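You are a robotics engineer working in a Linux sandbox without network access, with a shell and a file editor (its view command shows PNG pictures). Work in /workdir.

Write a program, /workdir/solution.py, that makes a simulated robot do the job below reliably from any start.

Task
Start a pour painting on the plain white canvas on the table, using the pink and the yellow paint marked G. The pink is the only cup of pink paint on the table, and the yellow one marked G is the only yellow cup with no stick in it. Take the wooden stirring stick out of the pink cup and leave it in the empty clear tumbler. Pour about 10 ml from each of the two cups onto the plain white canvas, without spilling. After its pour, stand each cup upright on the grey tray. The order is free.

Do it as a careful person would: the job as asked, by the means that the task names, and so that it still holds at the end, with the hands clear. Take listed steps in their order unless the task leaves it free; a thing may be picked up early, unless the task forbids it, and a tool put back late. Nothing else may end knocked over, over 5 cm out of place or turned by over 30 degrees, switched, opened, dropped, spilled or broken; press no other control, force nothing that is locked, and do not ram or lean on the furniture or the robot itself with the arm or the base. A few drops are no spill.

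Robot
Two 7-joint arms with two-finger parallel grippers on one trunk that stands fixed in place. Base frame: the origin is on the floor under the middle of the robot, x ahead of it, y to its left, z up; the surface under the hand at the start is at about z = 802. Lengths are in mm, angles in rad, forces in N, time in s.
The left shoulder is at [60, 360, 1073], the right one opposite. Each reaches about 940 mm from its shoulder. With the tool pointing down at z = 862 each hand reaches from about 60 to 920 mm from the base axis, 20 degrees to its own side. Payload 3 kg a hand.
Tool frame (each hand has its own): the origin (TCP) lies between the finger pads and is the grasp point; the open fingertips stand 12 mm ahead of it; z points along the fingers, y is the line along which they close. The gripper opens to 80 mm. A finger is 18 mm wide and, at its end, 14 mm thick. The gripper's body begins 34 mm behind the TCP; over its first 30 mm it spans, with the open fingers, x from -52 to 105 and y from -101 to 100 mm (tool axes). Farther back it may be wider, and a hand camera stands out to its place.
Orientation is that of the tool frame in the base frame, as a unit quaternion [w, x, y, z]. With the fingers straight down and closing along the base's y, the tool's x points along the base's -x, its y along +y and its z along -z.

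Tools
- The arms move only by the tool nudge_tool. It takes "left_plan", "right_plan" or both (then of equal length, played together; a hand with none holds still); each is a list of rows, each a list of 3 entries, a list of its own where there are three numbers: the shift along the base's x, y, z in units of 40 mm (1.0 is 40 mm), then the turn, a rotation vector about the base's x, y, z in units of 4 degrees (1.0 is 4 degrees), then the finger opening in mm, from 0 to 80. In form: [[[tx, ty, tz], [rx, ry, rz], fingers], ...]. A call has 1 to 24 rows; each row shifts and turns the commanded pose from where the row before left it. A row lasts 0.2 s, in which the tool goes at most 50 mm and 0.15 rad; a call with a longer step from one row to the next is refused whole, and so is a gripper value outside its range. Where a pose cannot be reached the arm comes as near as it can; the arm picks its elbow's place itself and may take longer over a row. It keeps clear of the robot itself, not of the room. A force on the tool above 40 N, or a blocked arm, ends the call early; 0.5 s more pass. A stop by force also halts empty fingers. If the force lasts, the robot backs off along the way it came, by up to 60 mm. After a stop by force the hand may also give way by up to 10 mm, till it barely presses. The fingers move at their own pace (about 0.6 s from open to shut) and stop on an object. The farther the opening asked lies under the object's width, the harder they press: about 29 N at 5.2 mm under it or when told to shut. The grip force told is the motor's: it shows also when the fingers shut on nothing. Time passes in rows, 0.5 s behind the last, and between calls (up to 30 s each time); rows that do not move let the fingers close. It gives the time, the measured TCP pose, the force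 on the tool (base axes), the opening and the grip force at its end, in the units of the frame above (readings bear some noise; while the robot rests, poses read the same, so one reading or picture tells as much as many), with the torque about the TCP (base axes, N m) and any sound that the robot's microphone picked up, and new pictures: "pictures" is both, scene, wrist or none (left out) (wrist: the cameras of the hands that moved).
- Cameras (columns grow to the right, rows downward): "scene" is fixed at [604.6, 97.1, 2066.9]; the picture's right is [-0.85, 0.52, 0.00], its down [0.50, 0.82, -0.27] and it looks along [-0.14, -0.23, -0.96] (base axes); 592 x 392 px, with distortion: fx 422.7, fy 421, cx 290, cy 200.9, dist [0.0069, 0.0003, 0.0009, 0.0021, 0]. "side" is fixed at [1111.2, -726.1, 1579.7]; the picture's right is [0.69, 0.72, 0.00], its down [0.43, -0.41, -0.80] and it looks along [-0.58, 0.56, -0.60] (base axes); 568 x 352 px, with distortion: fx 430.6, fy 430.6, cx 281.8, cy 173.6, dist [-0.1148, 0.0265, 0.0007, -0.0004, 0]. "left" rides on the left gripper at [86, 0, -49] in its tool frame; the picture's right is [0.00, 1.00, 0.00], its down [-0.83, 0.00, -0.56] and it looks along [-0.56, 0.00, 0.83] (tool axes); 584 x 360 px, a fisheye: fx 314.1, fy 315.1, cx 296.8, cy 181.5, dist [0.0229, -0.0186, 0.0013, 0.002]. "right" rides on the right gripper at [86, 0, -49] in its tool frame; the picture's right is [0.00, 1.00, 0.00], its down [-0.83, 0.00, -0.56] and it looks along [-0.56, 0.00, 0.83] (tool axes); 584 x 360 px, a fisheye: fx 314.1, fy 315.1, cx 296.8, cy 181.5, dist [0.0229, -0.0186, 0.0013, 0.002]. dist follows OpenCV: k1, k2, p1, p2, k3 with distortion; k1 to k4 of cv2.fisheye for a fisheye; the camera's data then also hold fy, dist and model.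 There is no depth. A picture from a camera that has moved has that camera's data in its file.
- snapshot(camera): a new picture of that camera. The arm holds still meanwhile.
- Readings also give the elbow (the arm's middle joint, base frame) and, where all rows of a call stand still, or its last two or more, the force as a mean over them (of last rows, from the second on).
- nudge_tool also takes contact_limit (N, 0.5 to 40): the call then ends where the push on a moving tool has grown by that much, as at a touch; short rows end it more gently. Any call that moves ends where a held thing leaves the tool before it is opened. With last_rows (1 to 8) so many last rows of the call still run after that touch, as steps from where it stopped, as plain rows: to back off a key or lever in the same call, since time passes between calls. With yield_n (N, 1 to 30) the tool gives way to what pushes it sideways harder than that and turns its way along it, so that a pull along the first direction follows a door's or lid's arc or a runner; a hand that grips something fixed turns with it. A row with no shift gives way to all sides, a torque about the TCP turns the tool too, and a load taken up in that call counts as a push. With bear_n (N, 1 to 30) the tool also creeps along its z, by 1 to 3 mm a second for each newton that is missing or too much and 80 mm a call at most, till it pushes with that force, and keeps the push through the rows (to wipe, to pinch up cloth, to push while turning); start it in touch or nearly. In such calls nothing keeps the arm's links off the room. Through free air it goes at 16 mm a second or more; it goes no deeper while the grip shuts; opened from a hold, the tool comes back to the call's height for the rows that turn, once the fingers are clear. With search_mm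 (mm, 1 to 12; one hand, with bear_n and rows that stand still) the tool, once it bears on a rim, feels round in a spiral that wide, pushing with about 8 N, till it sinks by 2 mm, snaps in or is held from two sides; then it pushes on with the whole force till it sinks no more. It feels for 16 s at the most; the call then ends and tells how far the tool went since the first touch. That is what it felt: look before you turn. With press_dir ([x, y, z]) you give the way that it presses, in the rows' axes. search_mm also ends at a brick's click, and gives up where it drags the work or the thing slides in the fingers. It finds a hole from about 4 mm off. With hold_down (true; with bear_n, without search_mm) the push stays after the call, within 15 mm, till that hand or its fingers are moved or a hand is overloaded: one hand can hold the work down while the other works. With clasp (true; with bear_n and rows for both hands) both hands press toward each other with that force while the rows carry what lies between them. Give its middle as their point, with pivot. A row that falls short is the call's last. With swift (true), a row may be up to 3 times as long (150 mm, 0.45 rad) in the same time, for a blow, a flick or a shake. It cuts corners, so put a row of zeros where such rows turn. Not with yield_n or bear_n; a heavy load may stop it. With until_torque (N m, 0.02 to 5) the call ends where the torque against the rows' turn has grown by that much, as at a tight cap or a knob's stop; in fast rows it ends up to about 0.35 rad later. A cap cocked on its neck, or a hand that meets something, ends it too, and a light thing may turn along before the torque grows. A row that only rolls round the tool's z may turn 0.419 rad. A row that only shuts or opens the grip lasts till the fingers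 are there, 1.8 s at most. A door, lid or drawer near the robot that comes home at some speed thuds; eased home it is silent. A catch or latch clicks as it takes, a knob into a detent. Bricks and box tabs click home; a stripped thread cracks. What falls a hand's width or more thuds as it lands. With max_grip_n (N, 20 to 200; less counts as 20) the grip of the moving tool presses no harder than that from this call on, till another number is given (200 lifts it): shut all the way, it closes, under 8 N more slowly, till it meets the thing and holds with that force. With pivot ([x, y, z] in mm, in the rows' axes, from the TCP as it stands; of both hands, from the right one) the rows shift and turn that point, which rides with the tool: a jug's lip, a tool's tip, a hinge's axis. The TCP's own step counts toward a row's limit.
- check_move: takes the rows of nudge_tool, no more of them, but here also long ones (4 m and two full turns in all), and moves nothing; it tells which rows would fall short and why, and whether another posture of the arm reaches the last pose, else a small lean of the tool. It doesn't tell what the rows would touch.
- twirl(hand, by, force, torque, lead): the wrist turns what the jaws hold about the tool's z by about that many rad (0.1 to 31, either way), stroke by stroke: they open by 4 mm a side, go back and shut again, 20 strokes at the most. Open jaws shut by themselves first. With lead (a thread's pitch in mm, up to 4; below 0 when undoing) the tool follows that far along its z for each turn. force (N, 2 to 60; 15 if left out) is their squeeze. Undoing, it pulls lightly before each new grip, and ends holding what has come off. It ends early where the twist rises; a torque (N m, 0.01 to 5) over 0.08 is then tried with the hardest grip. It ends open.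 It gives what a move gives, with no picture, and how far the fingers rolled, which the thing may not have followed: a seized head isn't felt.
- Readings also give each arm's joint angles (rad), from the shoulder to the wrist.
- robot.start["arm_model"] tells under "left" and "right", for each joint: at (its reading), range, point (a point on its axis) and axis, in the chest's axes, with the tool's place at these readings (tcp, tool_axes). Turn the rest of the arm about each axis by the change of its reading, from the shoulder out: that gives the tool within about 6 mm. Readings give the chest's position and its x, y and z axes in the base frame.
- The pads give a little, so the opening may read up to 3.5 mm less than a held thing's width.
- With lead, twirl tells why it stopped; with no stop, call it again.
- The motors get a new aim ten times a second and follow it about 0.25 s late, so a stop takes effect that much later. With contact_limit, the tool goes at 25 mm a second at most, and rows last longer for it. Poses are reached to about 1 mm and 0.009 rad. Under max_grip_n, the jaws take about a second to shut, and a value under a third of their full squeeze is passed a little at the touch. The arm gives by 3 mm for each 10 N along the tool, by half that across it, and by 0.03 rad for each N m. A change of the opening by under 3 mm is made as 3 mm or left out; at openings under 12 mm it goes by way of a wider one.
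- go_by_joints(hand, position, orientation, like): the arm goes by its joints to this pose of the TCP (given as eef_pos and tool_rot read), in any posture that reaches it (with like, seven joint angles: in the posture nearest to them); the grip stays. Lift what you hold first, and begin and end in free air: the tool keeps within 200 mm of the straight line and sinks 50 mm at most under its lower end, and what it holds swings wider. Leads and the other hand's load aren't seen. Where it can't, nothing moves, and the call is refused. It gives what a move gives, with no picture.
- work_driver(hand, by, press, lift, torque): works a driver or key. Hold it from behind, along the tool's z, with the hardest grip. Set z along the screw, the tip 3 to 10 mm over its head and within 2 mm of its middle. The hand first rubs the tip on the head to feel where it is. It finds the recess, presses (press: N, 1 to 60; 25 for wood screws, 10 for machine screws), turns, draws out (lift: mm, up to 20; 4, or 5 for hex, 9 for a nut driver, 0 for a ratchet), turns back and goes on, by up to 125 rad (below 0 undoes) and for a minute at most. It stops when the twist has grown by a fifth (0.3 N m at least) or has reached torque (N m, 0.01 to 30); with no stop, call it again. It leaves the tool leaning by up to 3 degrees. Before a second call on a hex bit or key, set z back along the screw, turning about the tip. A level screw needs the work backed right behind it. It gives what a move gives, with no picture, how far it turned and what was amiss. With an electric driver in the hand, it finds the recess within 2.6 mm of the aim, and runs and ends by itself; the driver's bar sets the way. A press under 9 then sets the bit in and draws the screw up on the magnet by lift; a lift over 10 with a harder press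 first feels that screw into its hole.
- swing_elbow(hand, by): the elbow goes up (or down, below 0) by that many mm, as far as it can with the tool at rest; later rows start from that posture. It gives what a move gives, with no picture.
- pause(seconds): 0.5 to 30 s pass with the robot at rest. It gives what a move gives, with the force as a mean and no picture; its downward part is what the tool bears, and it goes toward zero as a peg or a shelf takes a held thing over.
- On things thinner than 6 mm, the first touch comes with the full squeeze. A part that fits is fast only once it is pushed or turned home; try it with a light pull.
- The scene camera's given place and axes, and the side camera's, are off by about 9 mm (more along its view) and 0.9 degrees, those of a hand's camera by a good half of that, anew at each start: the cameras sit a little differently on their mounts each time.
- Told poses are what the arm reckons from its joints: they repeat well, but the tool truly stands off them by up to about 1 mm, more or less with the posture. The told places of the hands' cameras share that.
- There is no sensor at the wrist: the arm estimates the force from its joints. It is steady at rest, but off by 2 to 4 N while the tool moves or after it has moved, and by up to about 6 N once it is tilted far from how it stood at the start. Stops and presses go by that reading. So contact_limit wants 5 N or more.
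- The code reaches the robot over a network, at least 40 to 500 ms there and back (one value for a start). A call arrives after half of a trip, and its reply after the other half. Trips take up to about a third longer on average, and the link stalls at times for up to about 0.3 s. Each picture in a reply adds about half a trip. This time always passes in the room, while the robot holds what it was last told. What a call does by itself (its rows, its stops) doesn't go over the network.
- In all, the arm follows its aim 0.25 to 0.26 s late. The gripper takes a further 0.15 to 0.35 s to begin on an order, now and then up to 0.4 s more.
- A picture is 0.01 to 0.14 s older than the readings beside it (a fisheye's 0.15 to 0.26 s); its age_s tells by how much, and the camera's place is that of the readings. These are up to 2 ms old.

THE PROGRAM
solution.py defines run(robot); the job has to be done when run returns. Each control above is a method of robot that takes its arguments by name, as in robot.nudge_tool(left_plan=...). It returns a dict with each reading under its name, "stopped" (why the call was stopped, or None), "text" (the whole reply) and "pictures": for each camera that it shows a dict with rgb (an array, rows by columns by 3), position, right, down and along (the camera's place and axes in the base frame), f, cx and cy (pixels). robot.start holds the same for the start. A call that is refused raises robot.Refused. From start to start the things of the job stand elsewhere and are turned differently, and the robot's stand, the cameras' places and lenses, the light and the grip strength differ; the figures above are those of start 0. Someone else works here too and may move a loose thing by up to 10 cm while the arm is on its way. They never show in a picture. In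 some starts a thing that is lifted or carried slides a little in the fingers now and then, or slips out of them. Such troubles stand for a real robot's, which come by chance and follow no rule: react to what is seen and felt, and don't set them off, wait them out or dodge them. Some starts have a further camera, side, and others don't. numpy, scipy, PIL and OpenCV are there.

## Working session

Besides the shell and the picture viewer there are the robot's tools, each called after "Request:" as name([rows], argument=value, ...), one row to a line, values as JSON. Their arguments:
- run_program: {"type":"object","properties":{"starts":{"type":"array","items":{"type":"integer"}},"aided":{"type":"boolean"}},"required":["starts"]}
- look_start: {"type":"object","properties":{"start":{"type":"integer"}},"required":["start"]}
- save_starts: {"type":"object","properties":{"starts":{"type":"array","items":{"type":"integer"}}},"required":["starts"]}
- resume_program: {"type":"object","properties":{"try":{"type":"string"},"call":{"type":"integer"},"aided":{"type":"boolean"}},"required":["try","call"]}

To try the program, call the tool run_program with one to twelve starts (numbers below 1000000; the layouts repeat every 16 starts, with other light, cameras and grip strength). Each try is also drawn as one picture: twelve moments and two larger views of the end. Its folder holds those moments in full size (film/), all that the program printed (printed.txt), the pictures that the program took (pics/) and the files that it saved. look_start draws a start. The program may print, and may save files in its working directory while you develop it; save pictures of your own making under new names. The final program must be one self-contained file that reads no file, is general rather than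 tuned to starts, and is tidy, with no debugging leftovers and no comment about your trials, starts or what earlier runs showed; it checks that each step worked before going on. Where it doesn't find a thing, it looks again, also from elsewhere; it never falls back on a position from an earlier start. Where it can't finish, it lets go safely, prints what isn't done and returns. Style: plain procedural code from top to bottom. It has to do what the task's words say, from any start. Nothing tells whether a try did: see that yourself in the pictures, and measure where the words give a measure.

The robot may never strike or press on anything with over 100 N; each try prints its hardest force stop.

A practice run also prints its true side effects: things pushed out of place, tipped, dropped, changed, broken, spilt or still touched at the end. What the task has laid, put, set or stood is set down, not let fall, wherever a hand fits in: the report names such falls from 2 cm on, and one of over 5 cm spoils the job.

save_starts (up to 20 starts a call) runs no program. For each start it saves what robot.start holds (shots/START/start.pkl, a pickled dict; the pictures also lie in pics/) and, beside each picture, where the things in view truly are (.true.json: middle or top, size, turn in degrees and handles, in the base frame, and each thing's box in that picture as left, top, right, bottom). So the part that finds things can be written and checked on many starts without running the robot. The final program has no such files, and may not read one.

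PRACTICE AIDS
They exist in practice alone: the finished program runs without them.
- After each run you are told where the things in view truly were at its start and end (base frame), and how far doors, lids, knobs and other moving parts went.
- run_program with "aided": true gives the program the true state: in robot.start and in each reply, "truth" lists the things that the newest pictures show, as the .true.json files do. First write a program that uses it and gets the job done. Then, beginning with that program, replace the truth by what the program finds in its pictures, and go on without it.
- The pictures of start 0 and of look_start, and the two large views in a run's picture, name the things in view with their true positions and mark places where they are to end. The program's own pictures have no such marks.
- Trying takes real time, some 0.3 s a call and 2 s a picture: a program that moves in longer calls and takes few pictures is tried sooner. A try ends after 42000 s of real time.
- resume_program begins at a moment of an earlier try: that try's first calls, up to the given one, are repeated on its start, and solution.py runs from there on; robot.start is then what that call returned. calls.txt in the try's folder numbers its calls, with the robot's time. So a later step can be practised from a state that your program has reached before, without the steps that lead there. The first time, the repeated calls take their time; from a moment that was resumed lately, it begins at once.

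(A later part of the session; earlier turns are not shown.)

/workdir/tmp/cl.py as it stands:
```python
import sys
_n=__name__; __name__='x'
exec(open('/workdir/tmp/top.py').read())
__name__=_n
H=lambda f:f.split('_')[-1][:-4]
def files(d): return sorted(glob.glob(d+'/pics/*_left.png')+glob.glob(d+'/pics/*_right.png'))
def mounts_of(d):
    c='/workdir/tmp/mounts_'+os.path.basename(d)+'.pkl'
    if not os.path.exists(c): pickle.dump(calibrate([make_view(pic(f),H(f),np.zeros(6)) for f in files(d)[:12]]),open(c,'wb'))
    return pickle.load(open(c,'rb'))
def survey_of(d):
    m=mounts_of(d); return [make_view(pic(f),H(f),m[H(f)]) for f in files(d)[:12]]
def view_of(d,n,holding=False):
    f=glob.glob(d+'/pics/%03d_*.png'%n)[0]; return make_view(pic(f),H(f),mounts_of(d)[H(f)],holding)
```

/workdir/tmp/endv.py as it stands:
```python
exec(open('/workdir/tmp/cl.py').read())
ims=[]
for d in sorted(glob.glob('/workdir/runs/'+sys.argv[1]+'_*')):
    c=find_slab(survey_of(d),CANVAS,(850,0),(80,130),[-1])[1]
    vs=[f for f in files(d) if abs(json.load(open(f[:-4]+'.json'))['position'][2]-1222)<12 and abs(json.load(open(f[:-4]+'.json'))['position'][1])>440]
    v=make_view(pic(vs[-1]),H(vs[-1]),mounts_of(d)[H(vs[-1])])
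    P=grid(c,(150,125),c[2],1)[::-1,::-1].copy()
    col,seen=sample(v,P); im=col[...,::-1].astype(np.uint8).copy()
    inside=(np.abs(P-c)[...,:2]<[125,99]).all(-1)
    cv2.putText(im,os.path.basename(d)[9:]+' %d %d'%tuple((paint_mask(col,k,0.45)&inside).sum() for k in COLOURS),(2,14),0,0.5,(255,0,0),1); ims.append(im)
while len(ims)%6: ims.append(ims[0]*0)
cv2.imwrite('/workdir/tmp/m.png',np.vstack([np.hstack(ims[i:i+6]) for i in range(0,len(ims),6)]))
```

View /workdir/tmp/m.png

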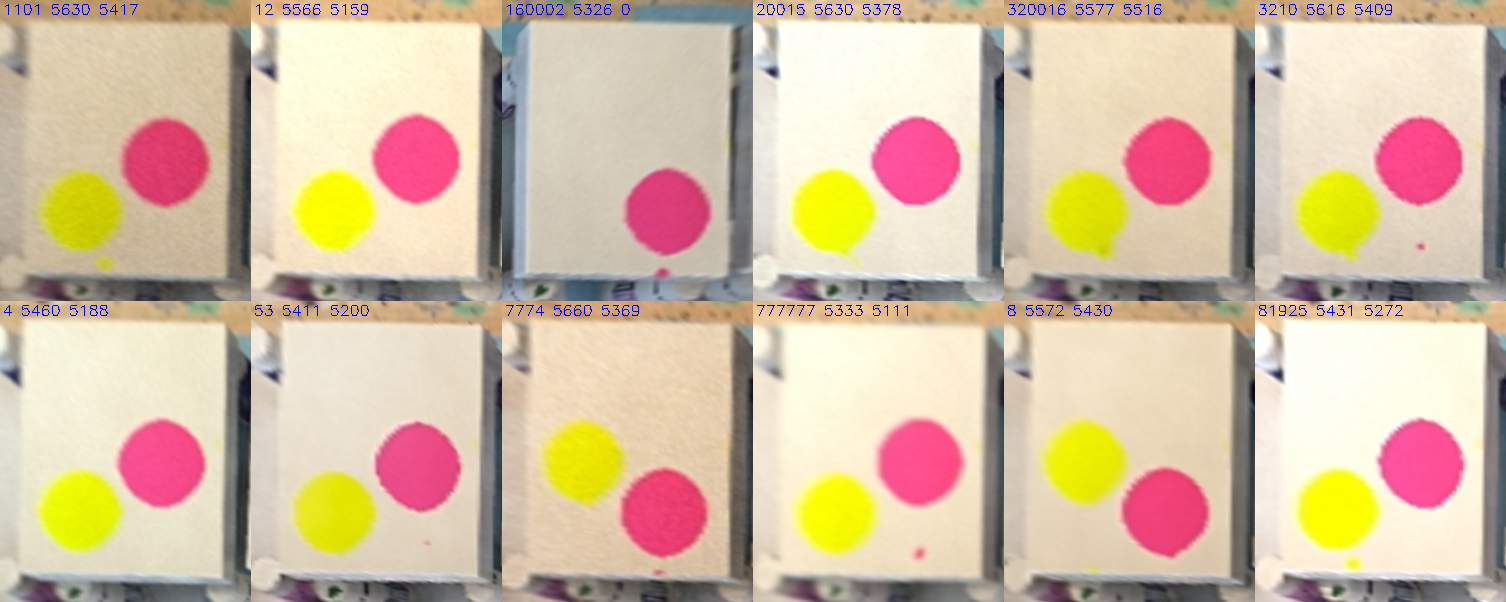

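Request:
run_program(starts=[34,90002,512018,35,1606,2407,6409,14411,33333,48004,600012,880014])

```text
start 34: the program ran to its end; ended at 423 s after 226 calls; force stops 0; side effects: none; picture: runs/034_start34/film.png
truly, at the start (base frame, mm): pink-tipped cup-g stirring stick middle [443.0, -217.0, 853.0], turned -12.0 degrees; plastic tumbler middle [436.0, -366.0, 836.0], turned 108.0 degrees; paint cup middle [459.0, -220.0, 836.0], turned -90.0 degrees; white canvas middle [842.0, 43.0, 868.0], turned -91.0 degrees; drip tray middle [340.0, 40.0, 811.0], turned -90.0 degrees; paint cup middle [540.0, 450.0, 837.0], turned 5.0 degrees; orange-tipped cup-g stirring stick middle [634.0, 122.0, 856.0], turned 99.0 degrees; paint cup middle [631.0, 139.0, 837.0], turned -90.0 degrees; orange-tipped cup-a stirring stick middle [625.0, -311.0, 856.0], turned -108.0 degrees; yellow-tipped cup-p stirring stick middle [644.0, 299.0, 854.0], turned 36.0 degrees; yellow-tipped cup-l stirring stick middle [644.0, -142.0, 854.0], turned -147.0 degrees; paint cup middle [632.0, -150.0, 837.0], turned -90.0 degrees; paper cup middle [714.0, 115.0, 831.0], turned -82.0 degrees; orange-tipped cup-l stirring stick middle [616.0, -79.0, 854.0], turned -9.0 degrees; paint cup middle [620.0, -327.0, 837.0], turned -90.0 degrees; paint cup middle [656.0, 308.0, 837.0], turned -90.0 degrees
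truly, at the end (base frame, mm): pink-tipped cup-g stirring stick middle [423.0, -361.0, 845.0], turned -16.0 degrees; plastic tumbler middle [436.0, -366.0, 836.0], turned 108.0 degrees; paint cup middle [374.0, -40.0, 839.0], turned -80.0 degrees; white canvas middle [842.0, 43.0, 868.0], turned -91.0 degrees; drip tray middle [340.0, 40.0, 811.0], turned -90.0 degrees; paint cup middle [368.0, 122.0, 839.0], turned 121.0 degrees; yellow-tipped cup-a stirring stick middle [635.0, -398.0, 856.0], turned -114.0 degrees; orange-tipped cup-a stirring stick middle [625.0, -311.0, 856.0], turned -108.0 degrees; orange-tipped cup-p stirring stick middle [660.0, 387.0, 854.0], turned -150.0 degrees; yellow-tipped cup-p stirring stick middle [644.0, 299.0, 854.0], turned 36.0 degrees; paint cup middle [647.0, 380.0, 837.0], turned -90.0 degrees; paint cup middle [620.0, -327.0, 837.0], turned -90.0 degrees; paint cup middle [628.0, -413.0, 837.0], turned -90.0 degrees; paint cup middle [656.0, 308.0, 837.0], turned -90.0 degrees; plastic tumbler middle [631.0, 460.0, 838.0], turned -90.0 degrees; teal-tipped stirring stick middle [734.0, 465.0, 848.0], turned -129.0 degrees
About 9.6 ml of pink are on the canvas.
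About 9.8 ml of yellow are on the canvas.

start 90002: the program ran to its end; ended at 418 s after 231 calls; force stops 0; side effects: none; picture: runs/034_start90002/film.png
truly, at the start (base frame, mm): pink-tipped cup-g stirring stick middle [443.0, -217.0, 853.0], turned -12.0 degrees; plastic tumbler middle [436.0, -366.0, 836.0], turned 108.0 degrees; paint cup middle [459.0, -220.0, 836.0], turned -90.0 degrees; white canvas middle [842.0, 43.0, 868.0], turned -91.0 degrees; drip tray middle [340.0, 40.0, 811.0], turned -90.0 degrees; paint cup middle [540.0, 450.0, 837.0], turned 5.0 degrees; yellow-tipped cup-a stirring stick middle [635.0, -398.0, 856.0], turned -114.0 degrees; orange-tipped cup-a stirring stick middle [625.0, -311.0, 856.0], turned -108.0 degrees; paint cup middle [620.0, -327.0, 837.0], turned -90.0 degrees; paint cup middle [628.0, -413.0, 837.0], turned -90.0 degrees; paper cup middle [732.0, -328.0, 831.0], turned -80.0 degrees; paper cup middle [725.0, -263.0, 831.0], turned -90.0 degrees; orange-tipped cup-g stirring stick middle [634.0, 123.0, 856.0], turned 99.0 degrees; yellow-tipped cup-p stirring stick middle [644.0, 299.0, 854.0], turned 36.0 degrees; yellow-tipped cup-l stirring stick middle [644.0, -142.0, 854.0], turned -147.0 degrees; paper cup middle [744.0, -501.0, 831.0], turned -90.0 degrees
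truly, at the end (base frame, mm): pink-tipped cup-g stirring stick middle [423.0, -360.0, 848.0], turned -15.0 degrees; plastic tumbler middle [436.0, -366.0, 836.0], turned 108.0 degrees; paint cup middle [372.0, -38.0, 839.0], turned -79.0 degrees; white canvas middle [842.0, 43.0, 868.0], turned -91.0 degrees; drip tray middle [340.0, 40.0, 811.0], turned -90.0 degrees; paint cup middle [367.0, 122.0, 839.0], turned 117.0 degrees; yellow-tipped cup-a stirring stick middle [635.0, -398.0, 856.0], turned -114.0 degrees; orange-tipped cup-a stirring stick middle [625.0, -311.0, 856.0], turned -108.0 degrees; orange-tipped cup-p stirring stick middle [660.0, 387.0, 854.0], turned -150.0 degrees; yellow-tipped cup-p stirring stick middle [644.0, 299.0, 854.0], turned 36.0 degrees; paint cup middle [647.0, 380.0, 837.0], turned -90.0 degrees; paint cup middle [620.0, -327.0, 837.0], turned -90.0 degrees; paint cup middle [628.0, -413.0, 837.0], turned -90.0 degrees; paint cup middle [656.0, 308.0, 837.0], turned -90.0 degrees; plastic tumbler middle [631.0, 460.0, 838.0], turned -90.0 degrees; teal-tipped stirring stick middle [734.0, 465.0, 848.0], turned -129.0 degrees
About 9.6 ml of pink are on the canvas.
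About 9.6 ml of yellow are on the canvas.

start 512018: the program ran to its end; ended at 410 s after 221 calls; force stops 0; side effects: none; picture: runs/034_start512018/film.png
truly, at the start (base frame, mm): pink-tipped cup-g stirring stick middle [443.0, -217.0, 853.0], turned -12.0 degrees; plastic tumbler middle [436.0, -366.0, 836.0], turned 108.0 degrees; paint cup middle [459.0, -220.0, 836.0], turned -90.0 degrees; white canvas middle [842.0, 43.0, 868.0], turned -91.0 degrees; drip tray middle [340.0, 40.0, 811.0], turned -90.0 degrees; paint cup middle [540.0, 450.0, 837.0], turned 5.0 degrees; orange-tipped cup-a stirring stick middle [625.0, -311.0, 856.0], turned -108.0 degrees; yellow-tipped cup-l stirring stick middle [644.0, -142.0, 854.0], turned -147.0 degrees; paint cup middle [620.0, -327.0, 837.0], turned -90.0 degrees; yellow-tipped cup-a stirring stick middle [635.0, -398.0, 856.0], turned -114.0 degrees; paint cup middle [632.0, -150.0, 837.0], turned -90.0 degrees; paper cup middle [725.0, -263.0, 831.0], turned -90.0 degrees; orange-tipped cup-l stirring stick middle [616.0, -79.0, 854.0], turned -9.0 degrees; orange-tipped cup-g stirring stick middle [634.0, 123.0, 856.0], turned 99.0 degrees; paint cup middle [628.0, -413.0, 837.0], turned -90.0 degrees; paper cup middle [732.0, -328.0, 831.0], turned -80.0 degrees
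truly, at the end (base frame, mm): pink-tipped cup-g stirring stick middle [424.0, -360.0, 848.0], turned -16.0 degrees; plastic tumbler middle [436.0, -366.0, 836.0], turned 108.0 degrees; paint cup middle [373.0, -40.0, 839.0], turned -80.0 degrees; white canvas middle [842.0, 43.0, 868.0], turned -91.0 degrees; drip tray middle [340.0, 40.0, 811.0], turned -90.0 degrees; paint cup middle [367.0, 124.0, 839.0], turned 116.0 degrees; yellow-tipped cup-a stirring stick middle [635.0, -398.0, 856.0], turned -114.0 degrees; orange-tipped cup-a stirring stick middle [625.0, -311.0, 856.0], turned -108.0 degrees; orange-tipped cup-p stirring stick middle [660.0, 387.0, 854.0], turned -150.0 degrees; yellow-tipped cup-p stirring stick middle [644.0, 299.0, 854.0], turned 36.0 degrees; paint cup middle [620.0, -327.0, 837.0], turned -90.0 degrees; paint cup middle [628.0, -413.0, 837.0], turned -90.0 degrees; paint cup middle [647.0, 380.0, 837.0], turned -90.0 degrees; paint cup middle [656.0, 308.0, 837.0], turned -90.0 degrees; plastic tumbler middle [631.0, 460.0, 838.0], turned -90.0 degrees; teal-tipped stirring stick middle [734.0, 465.0, 848.0], turned -129.0 degrees
About 9.8 ml of pink are on the canvas.
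About 9.9 ml of yellow are on the canvas.

start 35: the program ran to its end; ended at 395 s after 231 calls; force stops 0; side effects: none; picture: runs/034_start35/film.png
truly, at the start (base frame, mm): pink-tipped cup-g stirring stick middle [493.0, -317.0, 853.0], turned -12.0 degrees; plastic tumbler middle [403.0, -405.0, 836.0], turned -124.0 degrees; paint cup middle [509.0, -320.0, 836.0], turned -90.0 degrees; white canvas middle [892.0, -57.0, 868.0], turned -91.0 degrees; drip tray middle [390.0, -60.0, 811.0], turned -90.0 degrees; paint cup middle [306.0, 204.0, 835.0], turned -58.0 degrees; orange-tipped cup-a stirring stick middle [675.0, -411.0, 856.0], turned -108.0 degrees; orange-tipped cup-l stirring stick middle [666.0, -179.0, 854.0], turned -9.0 degrees; yellow-tipped cup-l stirring stick middle [694.0, -242.0, 854.0], turned -147.0 degrees; paint cup middle [682.0, -250.0, 837.0], turned -90.0 degrees; paint cup middle [670.0, -427.0, 837.0], turned -90.0 degrees; orange-tipped cup-g stirring stick middle [684.0, 22.0, 856.0], turned 99.0 degrees; paint cup middle [681.0, -181.0, 837.0], turned -90.0 degrees; paint cup middle [681.0, 39.0, 837.0], turned -90.0 degrees; yellow-tipped cup-a stirring stick middle [684.0, -498.0, 856.0], turned -114.0 degrees; paint cup middle [678.0, -513.0, 837.0], turned -90.0 degrees
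truly, at the end (base frame, mm): pink-tipped cup-g stirring stick middle [390.0, -398.0, 848.0], turned -9.0 degrees; plastic tumbler middle [403.0, -405.0, 836.0], turned -124.0 degrees; paint cup middle [421.0, -141.0, 839.0], turned -95.0 degrees; white canvas middle [892.0, -57.0, 868.0], turned -91.0 degrees; drip tray middle [390.0, -60.0, 811.0], turned -90.0 degrees; paint cup middle [419.0, 21.0, 839.0], turned -99.0 degrees; orange-tipped cup-a stirring stick middle [675.0, -411.0, 856.0], turned -108.0 degrees; orange-tipped cup-p stirring stick middle [710.0, 287.0, 854.0], turned -150.0 degrees; plastic tumbler middle [681.0, 360.0, 838.0], turned -90.0 degrees; paint cup middle [670.0, -427.0, 837.0], turned -90.0 degrees; yellow-tipped cup-a stirring stick middle [684.0, -498.0, 856.0], turned -114.0 degrees; yellow-tipped cup-l stirring stick middle [694.0, -242.0, 854.0], turned -147.0 degrees; paint cup middle [697.0, 280.0, 837.0], turned -90.0 degrees; paint cup middle [682.0, -250.0, 837.0], turned -90.0 degrees; yellow-tipped cup-p stirring stick middle [694.0, 199.0, 854.0], turned 36.0 degrees; teal-tipped stirring stick middle [784.0, 365.0, 848.0], turned -129.0 degrees
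About 9.7 ml of pink are on the canvas.
About 9.7 ml of yellow are on the canvas.

start 1606: the program ran to its end; ended at 417 s after 221 calls; force stops 0; side effects: none; picture: runs/034_start1606/film.png
truly, at the start (base frame, mm): pink-tipped cup-g stirring stick middle [443.0, -267.0, 853.0], turned -12.0 degrees; plastic tumbler middle [388.0, -451.0, 836.0], turned -99.0 degrees; paint cup middle [459.0, -270.0, 836.0], turned -90.0 degrees; white canvas middle [842.0, -7.0, 868.0], turned -91.0 degrees; drip tray middle [310.0, 9.0, 811.0], turned 92.0 degrees; paint cup middle [431.0, 260.0, 835.0], turned -130.0 degrees; orange-tipped cup-a stirring stick middle [625.0, -361.0, 856.0], turned -108.0 degrees; paint cup middle [620.0, -377.0, 837.0], turned -90.0 degrees; yellow-tipped cup-l stirring stick middle [644.0, -192.0, 854.0], turned -147.0 degrees; yellow-tipped cup-a stirring stick middle [634.0, -448.0, 856.0], turned -114.0 degrees; paint cup middle [632.0, -200.0, 837.0], turned -90.0 degrees; orange-tipped cup-l stirring stick middle [616.0, -129.0, 854.0], turned -9.0 degrees; paint cup middle [628.0, -463.0, 837.0], turned -90.0 degrees; paint cup middle [631.0, -131.0, 837.0], turned -90.0 degrees; orange-tipped cup-g stirring stick middle [634.0, 72.0, 856.0], turned 99.0 degrees; paper cup middle [725.0, -313.0, 831.0], turned -90.0 degrees
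truly, at the end (base frame, mm): pink-tipped cup-g stirring stick middle [375.0, -449.0, 845.0], turned -13.0 degrees; plastic tumbler middle [388.0, -451.0, 836.0], turned -98.0 degrees; paint cup middle [342.0, -70.0, 839.0], turned -98.0 degrees; white canvas middle [842.0, -7.0, 868.0], turned -91.0 degrees; drip tray middle [310.0, 9.0, 811.0], turned 92.0 degrees; paint cup middle [338.0, 88.0, 839.0], turned 171.0 degrees; orange-tipped cup-a stirring stick middle [625.0, -361.0, 856.0], turned -108.0 degrees; orange-tipped cup-p stirring stick middle [660.0, 337.0, 854.0], turned -150.0 degrees; yellow-tipped cup-a stirring stick middle [634.0, -448.0, 856.0], turned -114.0 degrees; paint cup middle [620.0, -377.0, 837.0], turned -90.0 degrees; plastic tumbler middle [631.0, 410.0, 838.0], turned -90.0 degrees; yellow-tipped cup-p stirring stick middle [644.0, 249.0, 854.0], turned 36.0 degrees; paint cup middle [647.0, 330.0, 837.0], turned -90.0 degrees; paint cup middle [628.0, -463.0, 837.0], turned -90.0 degrees; teal-tipped stirring stick middle [734.0, 415.0, 848.0], turned -129.0 degrees; paint cup middle [656.0, 258.0, 837.0], turned -90.0 degrees
About 9.8 ml of pink are on the canvas.
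About 9.6 ml of yellow are on the canvas.

start 2407: the program ran to its end; ended at 455 s after 238 calls; force stops 0; side effects: none; picture: runs/034_start2407/film.png
truly, at the start (base frame, mm): pink-tipped cup-g stirring stick middle [443.0, -317.0, 853.0], turned -12.0 degrees; plastic tumbler middle [427.0, -508.0, 836.0], turned -69.0 degrees; paint cup middle [459.0, -320.0, 836.0], turned -90.0 degrees; white canvas middle [842.0, -57.0, 868.0], turned -91.0 degrees; drip tray middle [340.0, -60.0, 811.0], turned -90.0 degrees; paint cup middle [421.0, 312.0, 835.0], turned 133.0 degrees; orange-tipped cup-a stirring stick middle [625.0, -411.0, 856.0], turned -108.0 degrees; yellow-tipped cup-l stirring stick middle [644.0, -242.0, 854.0], turned -147.0 degrees; orange-tipped cup-g stirring stick middle [634.0, 23.0, 856.0], turned 99.0 degrees; orange-tipped cup-l stirring stick middle [616.0, -179.0, 854.0], turned -9.0 degrees; paint cup middle [632.0, -250.0, 837.0], turned -90.0 degrees; paint cup middle [620.0, -427.0, 837.0], turned -90.0 degrees; paint cup middle [631.0, 39.0, 837.0], turned -90.0 degrees; yellow-tipped cup-a stirring stick middle [635.0, -498.0, 856.0], turned -114.0 degrees
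truly, at the end (base frame, mm): pink-tipped cup-g stirring stick middle [414.0, -501.0, 848.0], turned -10.0 degrees; plastic tumbler middle [427.0, -508.0, 836.0], turned -69.0 degrees; paint cup middle [370.0, -140.0, 839.0], turned -91.0 degrees; white canvas middle [842.0, -57.0, 868.0], turned -91.0 degrees; drip tray middle [340.0, -60.0, 811.0], turned -90.0 degrees; paint cup middle [369.0, 21.0, 839.0], turned 76.0 degrees; orange-tipped cup-a stirring stick middle [625.0, -411.0, 856.0], turned -108.0 degrees; orange-tipped cup-p stirring stick middle [660.0, 287.0, 854.0], turned -150.0 degrees; plastic tumbler middle [631.0, 360.0, 838.0], turned -90.0 degrees; paint cup middle [620.0, -427.0, 837.0], turned -90.0 degrees; yellow-tipped cup-a stirring stick middle [635.0, -498.0, 856.0], turned -114.0 degrees; yellow-tipped cup-l stirring stick middle [644.0, -242.0, 854.0], turned -147.0 degrees; teal-tipped stirring stick middle [734.0, 365.0, 848.0], turned -129.0 degrees; paint cup middle [647.0, 280.0, 837.0], turned -90.0 degrees; paint cup middle [632.0, -250.0, 837.0], turned -90.0 degrees; plastic tumbler middle [724.0, 353.0, 838.0], turned -90.0 degrees
About 9.7 ml of pink are on the canvas.
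About 9.7 ml of yellow are on the canvas.

start 6409: the program ran to its end; ended at 428 s after 236 calls; force stops 0; side effects: none; picture: runs/034_start6409/film.png
truly, at the start (base frame, mm): pink-tipped cup-g stirring stick middle [443.0, -167.0, 853.0], turned -12.0 degrees; plastic tumbler middle [248.0, -253.0, 836.0], turned 141.0 degrees; paint cup middle [459.0, -170.0, 836.0], turned -90.0 degrees; white canvas middle [842.0, 93.0, 868.0], turned -91.0 degrees; drip tray middle [340.0, 90.0, 811.0], turned -90.0 degrees; paint cup middle [419.0, 332.0, 835.0], turned 159.0 degrees; orange-tipped cup-a stirring stick middle [625.0, -261.0, 856.0], turned -108.0 degrees; orange-tipped cup-g stirring stick middle [634.0, 172.0, 856.0], turned 99.0 degrees; yellow-tipped cup-a stirring stick middle [635.0, -348.0, 856.0], turned -114.0 degrees; paint cup middle [620.0, -277.0, 837.0], turned -90.0 degrees; yellow-tipped cup-p stirring stick middle [644.0, 349.0, 854.0], turned 36.0 degrees; paint cup middle [631.0, 189.0, 837.0], turned -90.0 degrees; yellow-tipped cup-l stirring stick middle [644.0, -92.0, 854.0], turned -147.0 degrees; paint cup middle [628.0, -363.0, 837.0], turned -90.0 degrees; paint cup middle [632.0, -100.0, 837.0], turned -90.0 degrees; paint cup middle [656.0, 358.0, 837.0], turned -90.0 degrees
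truly, at the end (base frame, mm): pink-tipped cup-g stirring stick middle [234.0, -254.0, 848.0], turned -3.0 degrees; plastic tumbler middle [248.0, -253.0, 836.0], turned 141.0 degrees; paint cup middle [370.0, 9.0, 839.0], turned -81.0 degrees; white canvas middle [842.0, 93.0, 868.0], turned -91.0 degrees; drip tray middle [340.0, 90.0, 811.0], turned -90.0 degrees; paint cup middle [368.0, 167.0, 839.0], turned 175.0 degrees; yellow-tipped cup-a stirring stick middle [635.0, -348.0, 856.0], turned -114.0 degrees; yellow-tipped cup-p stirring stick middle [644.0, 349.0, 854.0], turned 36.0 degrees; orange-tipped cup-p stirring stick middle [660.0, 437.0, 854.0], turned -150.0 degrees; orange-tipped cup-a stirring stick middle [625.0, -261.0, 856.0], turned -108.0 degrees; paint cup middle [628.0, -363.0, 837.0], turned -90.0 degrees; paint cup middle [656.0, 358.0, 837.0], turned -90.0 degrees; paint cup middle [647.0, 430.0, 837.0], turned -90.0 degrees; paint cup middle [620.0, -277.0, 837.0], turned -90.0 degrees; paper cup middle [731.0, 394.0, 831.0], turned -70.0 degrees; plastic tumbler middle [631.0, 510.0, 838.0], turned -90.0 degrees
About 9.7 ml of pink are on the canvas.
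About 9.8 ml of yellow are on the canvas.

start 14411: the program ran to its end; ended at 412 s after 231 calls; force stops 0; side effects: none; picture: runs/034_start14411/film.png
truly, at the start (base frame, mm): pink-tipped cup-g stirring stick middle [493.0, -217.0, 853.0], turned -12.0 degrees; plastic tumbler middle [430.0, -422.0, 836.0], turned 117.0 degrees; paint cup middle [509.0, -220.0, 836.0], turned -90.0 degrees; white canvas middle [892.0, 43.0, 868.0], turned -91.0 degrees; drip tray middle [391.0, 94.0, 812.0], turned -179.0 degrees; paint cup middle [287.0, 352.0, 835.0], turned 134.0 degrees; yellow-tipped cup-a stirring stick middle [685.0, -398.0, 856.0], turned -114.0 degrees; orange-tipped cup-a stirring stick middle [675.0, -311.0, 856.0], turned -108.0 degrees; paint cup middle [678.0, -413.0, 837.0], turned -90.0 degrees; paint cup middle [670.0, -327.0, 837.0], turned -90.0 degrees; orange-tipped cup-g stirring stick middle [684.0, 123.0, 856.0], turned 99.0 degrees; paper cup middle [782.0, -328.0, 831.0], turned -80.0 degrees; paint cup middle [681.0, 139.0, 837.0], turned -90.0 degrees; paper cup middle [775.0, -263.0, 831.0], turned -90.0 degrees; yellow-tipped cup-l stirring stick middle [694.0, -142.0, 854.0], turned -147.0 degrees; yellow-tipped cup-p stirring stick middle [694.0, 299.0, 854.0], turned 36.0 degrees
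truly, at the end (base frame, mm): pink-tipped cup-g stirring stick middle [417.0, -420.0, 845.0], turned -7.0 degrees; plastic tumbler middle [430.0, -422.0, 836.0], turned 117.0 degrees; paint cup middle [424.0, 15.0, 840.0], turned -79.0 degrees; white canvas middle [892.0, 43.0, 868.0], turned -91.0 degrees; drip tray middle [391.0, 94.0, 812.0], turned -179.0 degrees; paint cup middle [419.0, 175.0, 840.0], turned 60.0 degrees; yellow-tipped cup-a stirring stick middle [685.0, -398.0, 856.0], turned -114.0 degrees; orange-tipped cup-a stirring stick middle [675.0, -311.0, 856.0], turned -108.0 degrees; orange-tipped cup-p stirring stick middle [710.0, 387.0, 854.0], turned -150.0 degrees; yellow-tipped cup-p stirring stick middle [694.0, 299.0, 854.0], turned 36.0 degrees; paint cup middle [670.0, -327.0, 837.0], turned -90.0 degrees; paint cup middle [678.0, -413.0, 837.0], turned -90.0 degrees; paint cup middle [697.0, 380.0, 837.0], turned -90.0 degrees; plastic tumbler middle [681.0, 460.0, 838.0], turned -90.0 degrees; paint cup middle [706.0, 308.0, 837.0], turned -90.0 degrees; teal-tipped stirring stick middle [784.0, 465.0, 848.0], turned -129.0 degrees
About 9.6 ml of pink are on the canvas.
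About 9.8 ml of yellow are on the canvas.

start 33333: the program ran to its end; ended at 409 s after 231 calls; force stops 0; side effects: none; picture: runs/034_start33333/film.png
truly, at the start (base frame, mm): pink-tipped cup-g stirring stick middle [493.0, -267.0, 853.0], turned -12.0 degrees; plastic tumbler middle [388.0, -491.0, 836.0], turned 121.0 degrees; paint cup middle [509.0, -270.0, 836.0], turned -90.0 degrees; white canvas middle [892.0, -7.0, 868.0], turned -91.0 degrees; drip tray middle [390.0, -10.0, 811.0], turned -90.0 degrees; paint cup middle [505.0, 471.0, 835.0], turned 63.0 degrees; orange-tipped cup-g stirring stick middle [684.0, 72.0, 856.0], turned 99.0 degrees; yellow-tipped cup-p stirring stick middle [694.0, 249.0, 854.0], turned 36.0 degrees; paint cup middle [681.0, 89.0, 837.0], turned -90.0 degrees; orange-tipped cup-a stirring stick middle [675.0, -361.0, 856.0], turned -108.0 degrees; paint cup middle [706.0, 258.0, 837.0], turned -90.0 degrees; paper cup middle [774.0, 138.0, 831.0], turned -58.0 degrees; paper cup middle [764.0, 65.0, 831.0], turned -82.0 degrees; paint cup middle [670.0, -377.0, 837.0], turned -90.0 degrees; yellow-tipped cup-a stirring stick middle [684.0, -448.0, 856.0], turned -114.0 degrees; orange-tipped cup-p stirring stick middle [710.0, 337.0, 854.0], turned -150.0 degrees
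truly, at the end (base frame, mm): pink-tipped cup-g stirring stick middle [375.0, -491.0, 848.0], turned -9.0 degrees; plastic tumbler middle [388.0, -491.0, 836.0], turned 121.0 degrees; paint cup middle [419.0, -89.0, 839.0], turned -94.0 degrees; white canvas middle [892.0, -7.0, 868.0], turned -91.0 degrees; drip tray middle [390.0, -10.0, 811.0], turned -90.0 degrees; paint cup middle [419.0, 69.0, 839.0], turned -5.0 degrees; orange-tipped cup-a stirring stick middle [675.0, -361.0, 856.0], turned -108.0 degrees; yellow-tipped cup-a stirring stick middle [684.0, -448.0, 856.0], turned -114.0 degrees; orange-tipped cup-p stirring stick middle [710.0, 337.0, 854.0], turned -150.0 degrees; paint cup middle [670.0, -377.0, 837.0], turned -90.0 degrees; plastic tumbler middle [681.0, 410.0, 838.0], turned -90.0 degrees; yellow-tipped cup-p stirring stick middle [694.0, 249.0, 854.0], turned 36.0 degrees; paint cup middle [697.0, 330.0, 837.0], turned -90.0 degrees; paint cup middle [678.0, -463.0, 837.0], turned -90.0 degrees; paint cup middle [706.0, 258.0, 837.0], turned -90.0 degrees; teal-tipped stirring stick middle [784.0, 415.0, 848.0], turned -129.0 degrees
About 9.6 ml of pink are on the canvas.
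About 9.7 ml of yellow are on the canvas.

start 48004: the program ran to its end; ended at 398 s after 231 calls; force stops 0; side effects: none; picture: runs/034_start48004/film.png
truly, at the start (base frame, mm): pink-tipped cup-g stirring stick middle [493.0, -317.0, 853.0], turned -12.0 degrees; plastic tumbler middle [350.0, -538.0, 836.0], turned -149.0 degrees; paint cup middle [509.0, -320.0, 836.0], turned -90.0 degrees; white canvas middle [892.0, -57.0, 868.0], turned -91.0 degrees; drip tray middle [396.0, -45.0, 812.0], turned 85.0 degrees; paint cup middle [505.0, 287.0, 835.0], turned -134.0 degrees; orange-tipped cup-a stirring stick middle [675.0, -411.0, 856.0], turned -108.0 degrees; paint cup middle [670.0, -427.0, 837.0], turned -90.0 degrees; yellow-tipped cup-a stirring stick middle [685.0, -498.0, 856.0], turned -114.0 degrees; orange-tipped cup-g stirring stick middle [684.0, 23.0, 856.0], turned 99.0 degrees; yellow-tipped cup-p stirring stick middle [694.0, 199.0, 854.0], turned 36.0 degrees; yellow-tipped cup-l stirring stick middle [694.0, -242.0, 854.0], turned -147.0 degrees; paint cup middle [682.0, -250.0, 837.0], turned -90.0 degrees; paint cup middle [678.0, -513.0, 837.0], turned -90.0 degrees; paint cup middle [681.0, 39.0, 837.0], turned -90.0 degrees; orange-tipped cup-l stirring stick middle [666.0, -179.0, 854.0], turned -9.0 degrees
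truly, at the end (base frame, mm): pink-tipped cup-g stirring stick middle [338.0, -530.0, 848.0], turned -16.0 degrees; plastic tumbler middle [350.0, -538.0, 836.0], turned -149.0 degrees; paint cup middle [422.0, -127.0, 840.0], turned -93.0 degrees; white canvas middle [892.0, -57.0, 868.0], turned -91.0 degrees; drip tray middle [396.0, -45.0, 812.0], turned 85.0 degrees; paint cup middle [433.0, 33.0, 840.0], turned 164.0 degrees; orange-tipped cup-a stirring stick middle [675.0, -411.0, 856.0], turned -108.0 degrees; orange-tipped cup-p stirring stick middle [710.0, 287.0, 854.0], turned -150.0 degrees; plastic tumbler middle [681.0, 360.0, 838.0], turned -90.0 degrees; paint cup middle [670.0, -427.0, 837.0], turned -90.0 degrees; yellow-tipped cup-a stirring stick middle [685.0, -498.0, 856.0], turned -114.0 degrees; yellow-tipped cup-l stirring stick middle [694.0, -242.0, 854.0], turned -147.0 degrees; paint cup middle [697.0, 280.0, 837.0], turned -90.0 degrees; paint cup middle [682.0, -250.0, 837.0], turned -90.0 degrees; teal-tipped stirring stick middle [784.0, 365.0, 848.0], turned -129.0 degrees; yellow-tipped cup-p stirring stick middle [694.0, 199.0, 854.0], turned 36.0 degrees
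About 9.9 ml of pink are on the canvas.
About 9.9 ml of yellow are on the canvas.

start 600012: the program ran to its end; ended at 400 s after 232 calls; force stops 0; side effects: none; picture: runs/034_start600012/film.png
truly, at the start (base frame, mm): pink-tipped cup-g stirring stick middle [443.0, -317.0, 853.0], turned -12.0 degrees; plastic tumbler middle [317.0, -457.0, 836.0], turned -173.0 degrees; paint cup middle [459.0, -320.0, 836.0], turned -90.0 degrees; white canvas middle [842.0, -57.0, 868.0], turned -91.0 degrees; drip tray middle [340.0, -60.0, 811.0], turned -90.0 degrees; paint cup middle [305.0, 213.0, 835.0], turned -134.0 degrees; yellow-tipped cup-a stirring stick middle [634.0, -498.0, 856.0], turned -114.0 degrees; orange-tipped cup-a stirring stick middle [625.0, -411.0, 856.0], turned -108.0 degrees; paint cup middle [620.0, -427.0, 837.0], turned -90.0 degrees; paint cup middle [628.0, -513.0, 837.0], turned -90.0 degrees; orange-tipped cup-g stirring stick middle [634.0, 22.0, 856.0], turned 99.0 degrees
truly, at the end (base frame, mm): pink-tipped cup-g stirring stick middle [304.0, -451.0, 845.0], turned -11.0 degrees; plastic tumbler middle [317.0, -457.0, 836.0], turned -173.0 degrees; paint cup middle [373.0, -141.0, 839.0], turned -92.0 degrees; white canvas middle [842.0, -57.0, 868.0], turned -91.0 degrees; drip tray middle [340.0, -60.0, 811.0], turned -90.0 degrees; paint cup middle [370.0, 20.0, 839.0], turned -166.0 degrees; orange-tipped cup-a stirring stick middle [625.0, -411.0, 856.0], turned -108.0 degrees; orange-tipped cup-p stirring stick middle [660.0, 287.0, 854.0], turned -150.0 degrees; plastic tumbler middle [631.0, 360.0, 838.0], turned -90.0 degrees; paint cup middle [620.0, -427.0, 837.0], turned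 -90.0 degrees; yellow-tipped cup-a stirring stick middle [634.0, -498.0, 856.0], turned -114.0 degrees; yellow-tipped cup-l stirring stick middle [644.0, -242.0, 854.0], turned -147.0 degrees; teal-tipped stirring stick middle [734.0, 365.0, 848.0], turned -129.0 degrees; paint cup middle [647.0, 280.0, 837.0], turned -90.0 degrees; paint cup middle [632.0, -250.0, 837.0], turned -90.0 degrees; plastic tumbler middle [724.0, 353.0, 838.0], turned -90.0 degrees
About 9.7 ml of pink are on the canvas.
About 10.2 ml of yellow are on the canvas.

start 880014: the program ran to its end; ended at 439 s after 231 calls; force stops 0; side effects: none; picture: runs/034_start880014/film.png
truly, at the start (base frame, mm): pink-tipped cup-g stirring stick middle [443.0, -217.0, 853.0], turned -12.0 degrees; plastic tumbler middle [458.0, -386.0, 836.0], turned 123.0 degrees; paint cup middle [459.0, -220.0, 836.0], turned -90.0 degrees; white canvas middle [842.0, 43.0, 868.0], turned -91.0 degrees; drip tray middle [360.0, 40.0, 812.0], turned -88.0 degrees; paint cup middle [320.0, 461.0, 835.0], turned 106.0 degrees; orange-tipped cup-a stirring stick middle [625.0, -311.0, 856.0], turned -108.0 degrees; yellow-tipped cup-a stirring stick middle [635.0, -398.0, 856.0], turned -114.0 degrees; paint cup middle [620.0, -327.0, 837.0], turned -90.0 degrees; paint cup middle [628.0, -413.0, 837.0], turned -90.0 degrees; paper cup middle [732.0, -329.0, 831.0], turned -80.0 degrees; paper cup middle [725.0, -263.0, 831.0], turned -90.0 degrees; yellow-tipped cup-l stirring stick middle [644.0, -142.0, 854.0], turned -147.0 degrees; paint cup middle [632.0, -150.0, 837.0], turned -90.0 degrees; yellow-tipped cup-p stirring stick middle [644.0, 299.0, 854.0], turned 36.0 degrees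; orange-tipped cup-g stirring stick middle [634.0, 122.0, 856.0], turned 99.0 degrees
truly, at the end (base frame, mm): pink-tipped cup-g stirring stick middle [445.0, -386.0, 848.0], turned -6.0 degrees; plastic tumbler middle [458.0, -386.0, 836.0], turned 123.0 degrees; paint cup middle [395.0, -40.0, 840.0], turned -81.0 degrees; white canvas middle [842.0, 43.0, 868.0], turned -91.0 degrees; drip tray middle [360.0, 40.0, 812.0], turned -88.0 degrees; paint cup middle [387.0, 122.0, 840.0], turned 16.0 degrees; yellow-tipped cup-a stirring stick middle [635.0, -398.0, 856.0], turned -114.0 degrees; orange-tipped cup-a stirring stick middle [625.0, -311.0, 856.0], turned -108.0 degrees; orange-tipped cup-p stirring stick middle [660.0, 387.0, 854.0], turned -150.0 degrees; yellow-tipped cup-p stirring stick middle [644.0, 299.0, 854.0], turned 36.0 degrees; paint cup middle [620.0, -327.0, 837.0], turned -90.0 degrees; paint cup middle [628.0, -413.0, 837.0], turned -90.0 degrees; paint cup middle [647.0, 380.0, 837.0], turned -90.0 degrees; paint cup middle [656.0, 308.0, 837.0], turned -90.0 degrees; plastic tumbler middle [631.0, 460.0, 838.0], turned -90.0 degrees; teal-tipped stirring stick middle [734.0, 465.0, 848.0], turned -129.0 degrees
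About 9.8 ml of pink are on the canvas.
About 10.0 ml of yellow are on the canvas.
```

```bash
cd /workdir; python3 tmp/endv.py 034; md5sum solution.py runs/034_start34/solution.py; wc -l solution.py; grep -nE "open\(|pickle|imread|imwrite|truth|print\(" solution.py; grep -nE "#" solution.py | grep -v -- "-----"; python3 -m pyflakes solution.py 2>&1 | head
```

```text
139f3492f737bcb2d22e8910de643614  solution.py
139f3492f737bcb2d22e8910de643614  runs/034_start34/solution.py
1061 solution.py
1020:        print("Not found:", ", ".join(missed))
1049:        print("The robot refused a call:", refusal)
1055:        print("Not done: the stick is not in the tumbler.")
1057:        print(f"About {job['poured'][colour]:.1f} ml of {colour} are on the canvas.")
1059:            print(f"Not done: that is not the {PORTION:.0f} ml asked for.")
1061:            print(f"Not done: the {colour} cup does not stand on the tray.")
10:# Sizes of the things (mm). Heights count from the table; rims and floors are given by their radii.
19:# The robot.
29:# The pour. Angles are in degrees.
31:GRASP_HEIGHT = 55.0         # of the fingers on a cup
32:GRASP_SWING = -30.0         # lets the hand's camera look into the cup and keeps it off the canvas in the pour
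33:PORTION = 10.0              # ml
34:PORTION_AREA = 5400.0       # mm2 of canvas that a portion covers once it has spread
35:STICK_HOLD = 11.0           # of the fingers from the stick's bare end
36:STICK_TRACE = 0.17          # a cup whose rim shows more has a stick in it
38:# Colour channels. White things stand out in blue; both paints are about as light as the canvas in red.
182:    # Unknowns: the two mounts, then the small error of the arm's pose in each view.
600:# Places to look from, as (place, heading, swing) of the left hand.
822:        # Laid down where the cup stood, the stick can be taken by its bare end.
846:    hidden = slant < -45    # both the stick and the tumbler, behind the fingers
1038:        # A fallen stick is easier to get at once the cup is out of the way.
python3.13: No module named pyflakes
```

View /workdir/tmp/m.png

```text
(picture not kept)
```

View /workdir/runs/034_start90002/film.png

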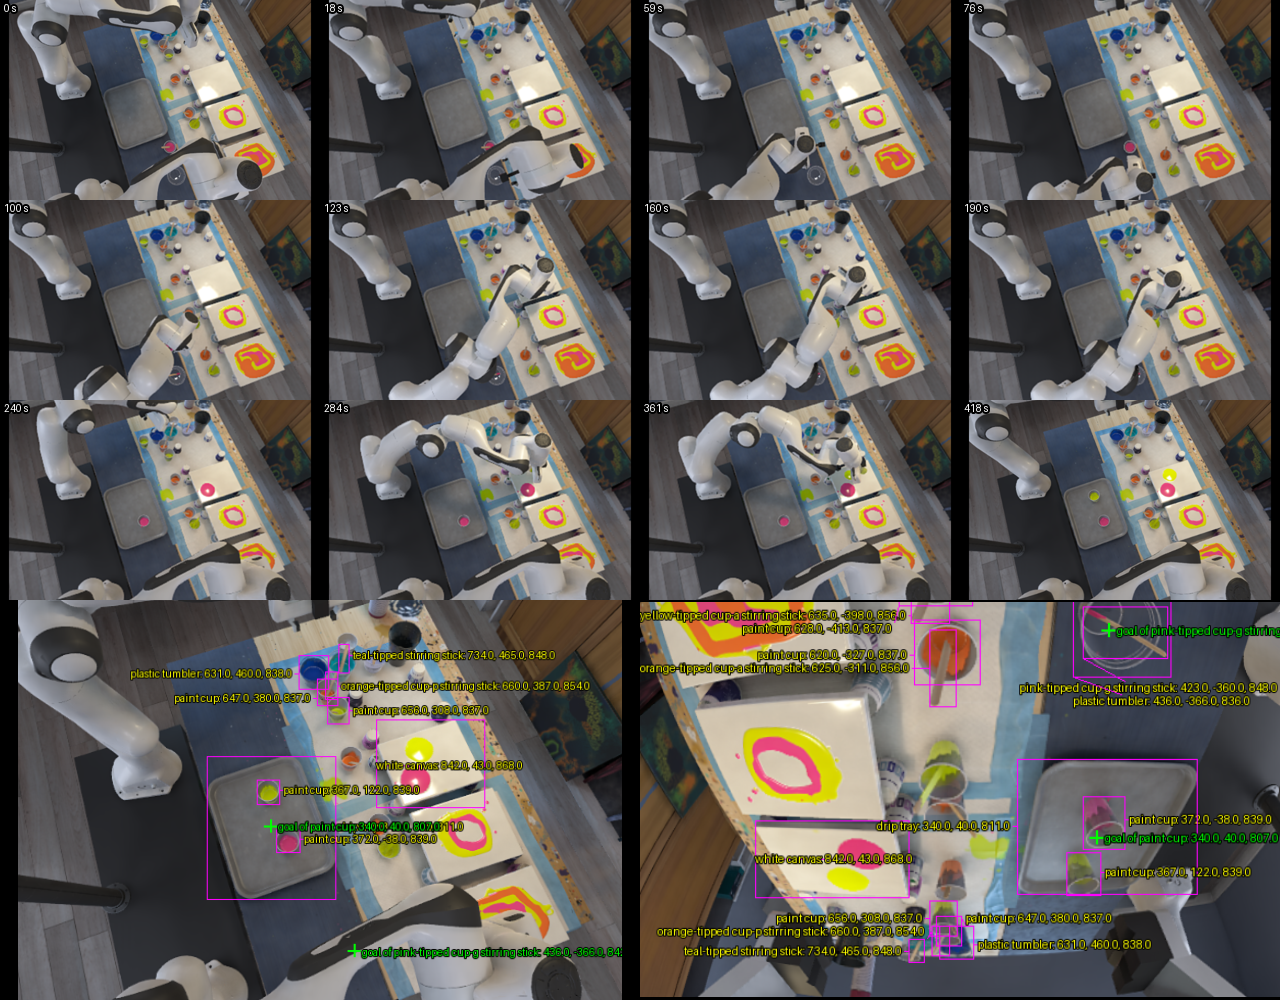

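```bash
cd /workdir && cmp solution.py runs/034_start34/solution.py && echo same
```

```text
same
```

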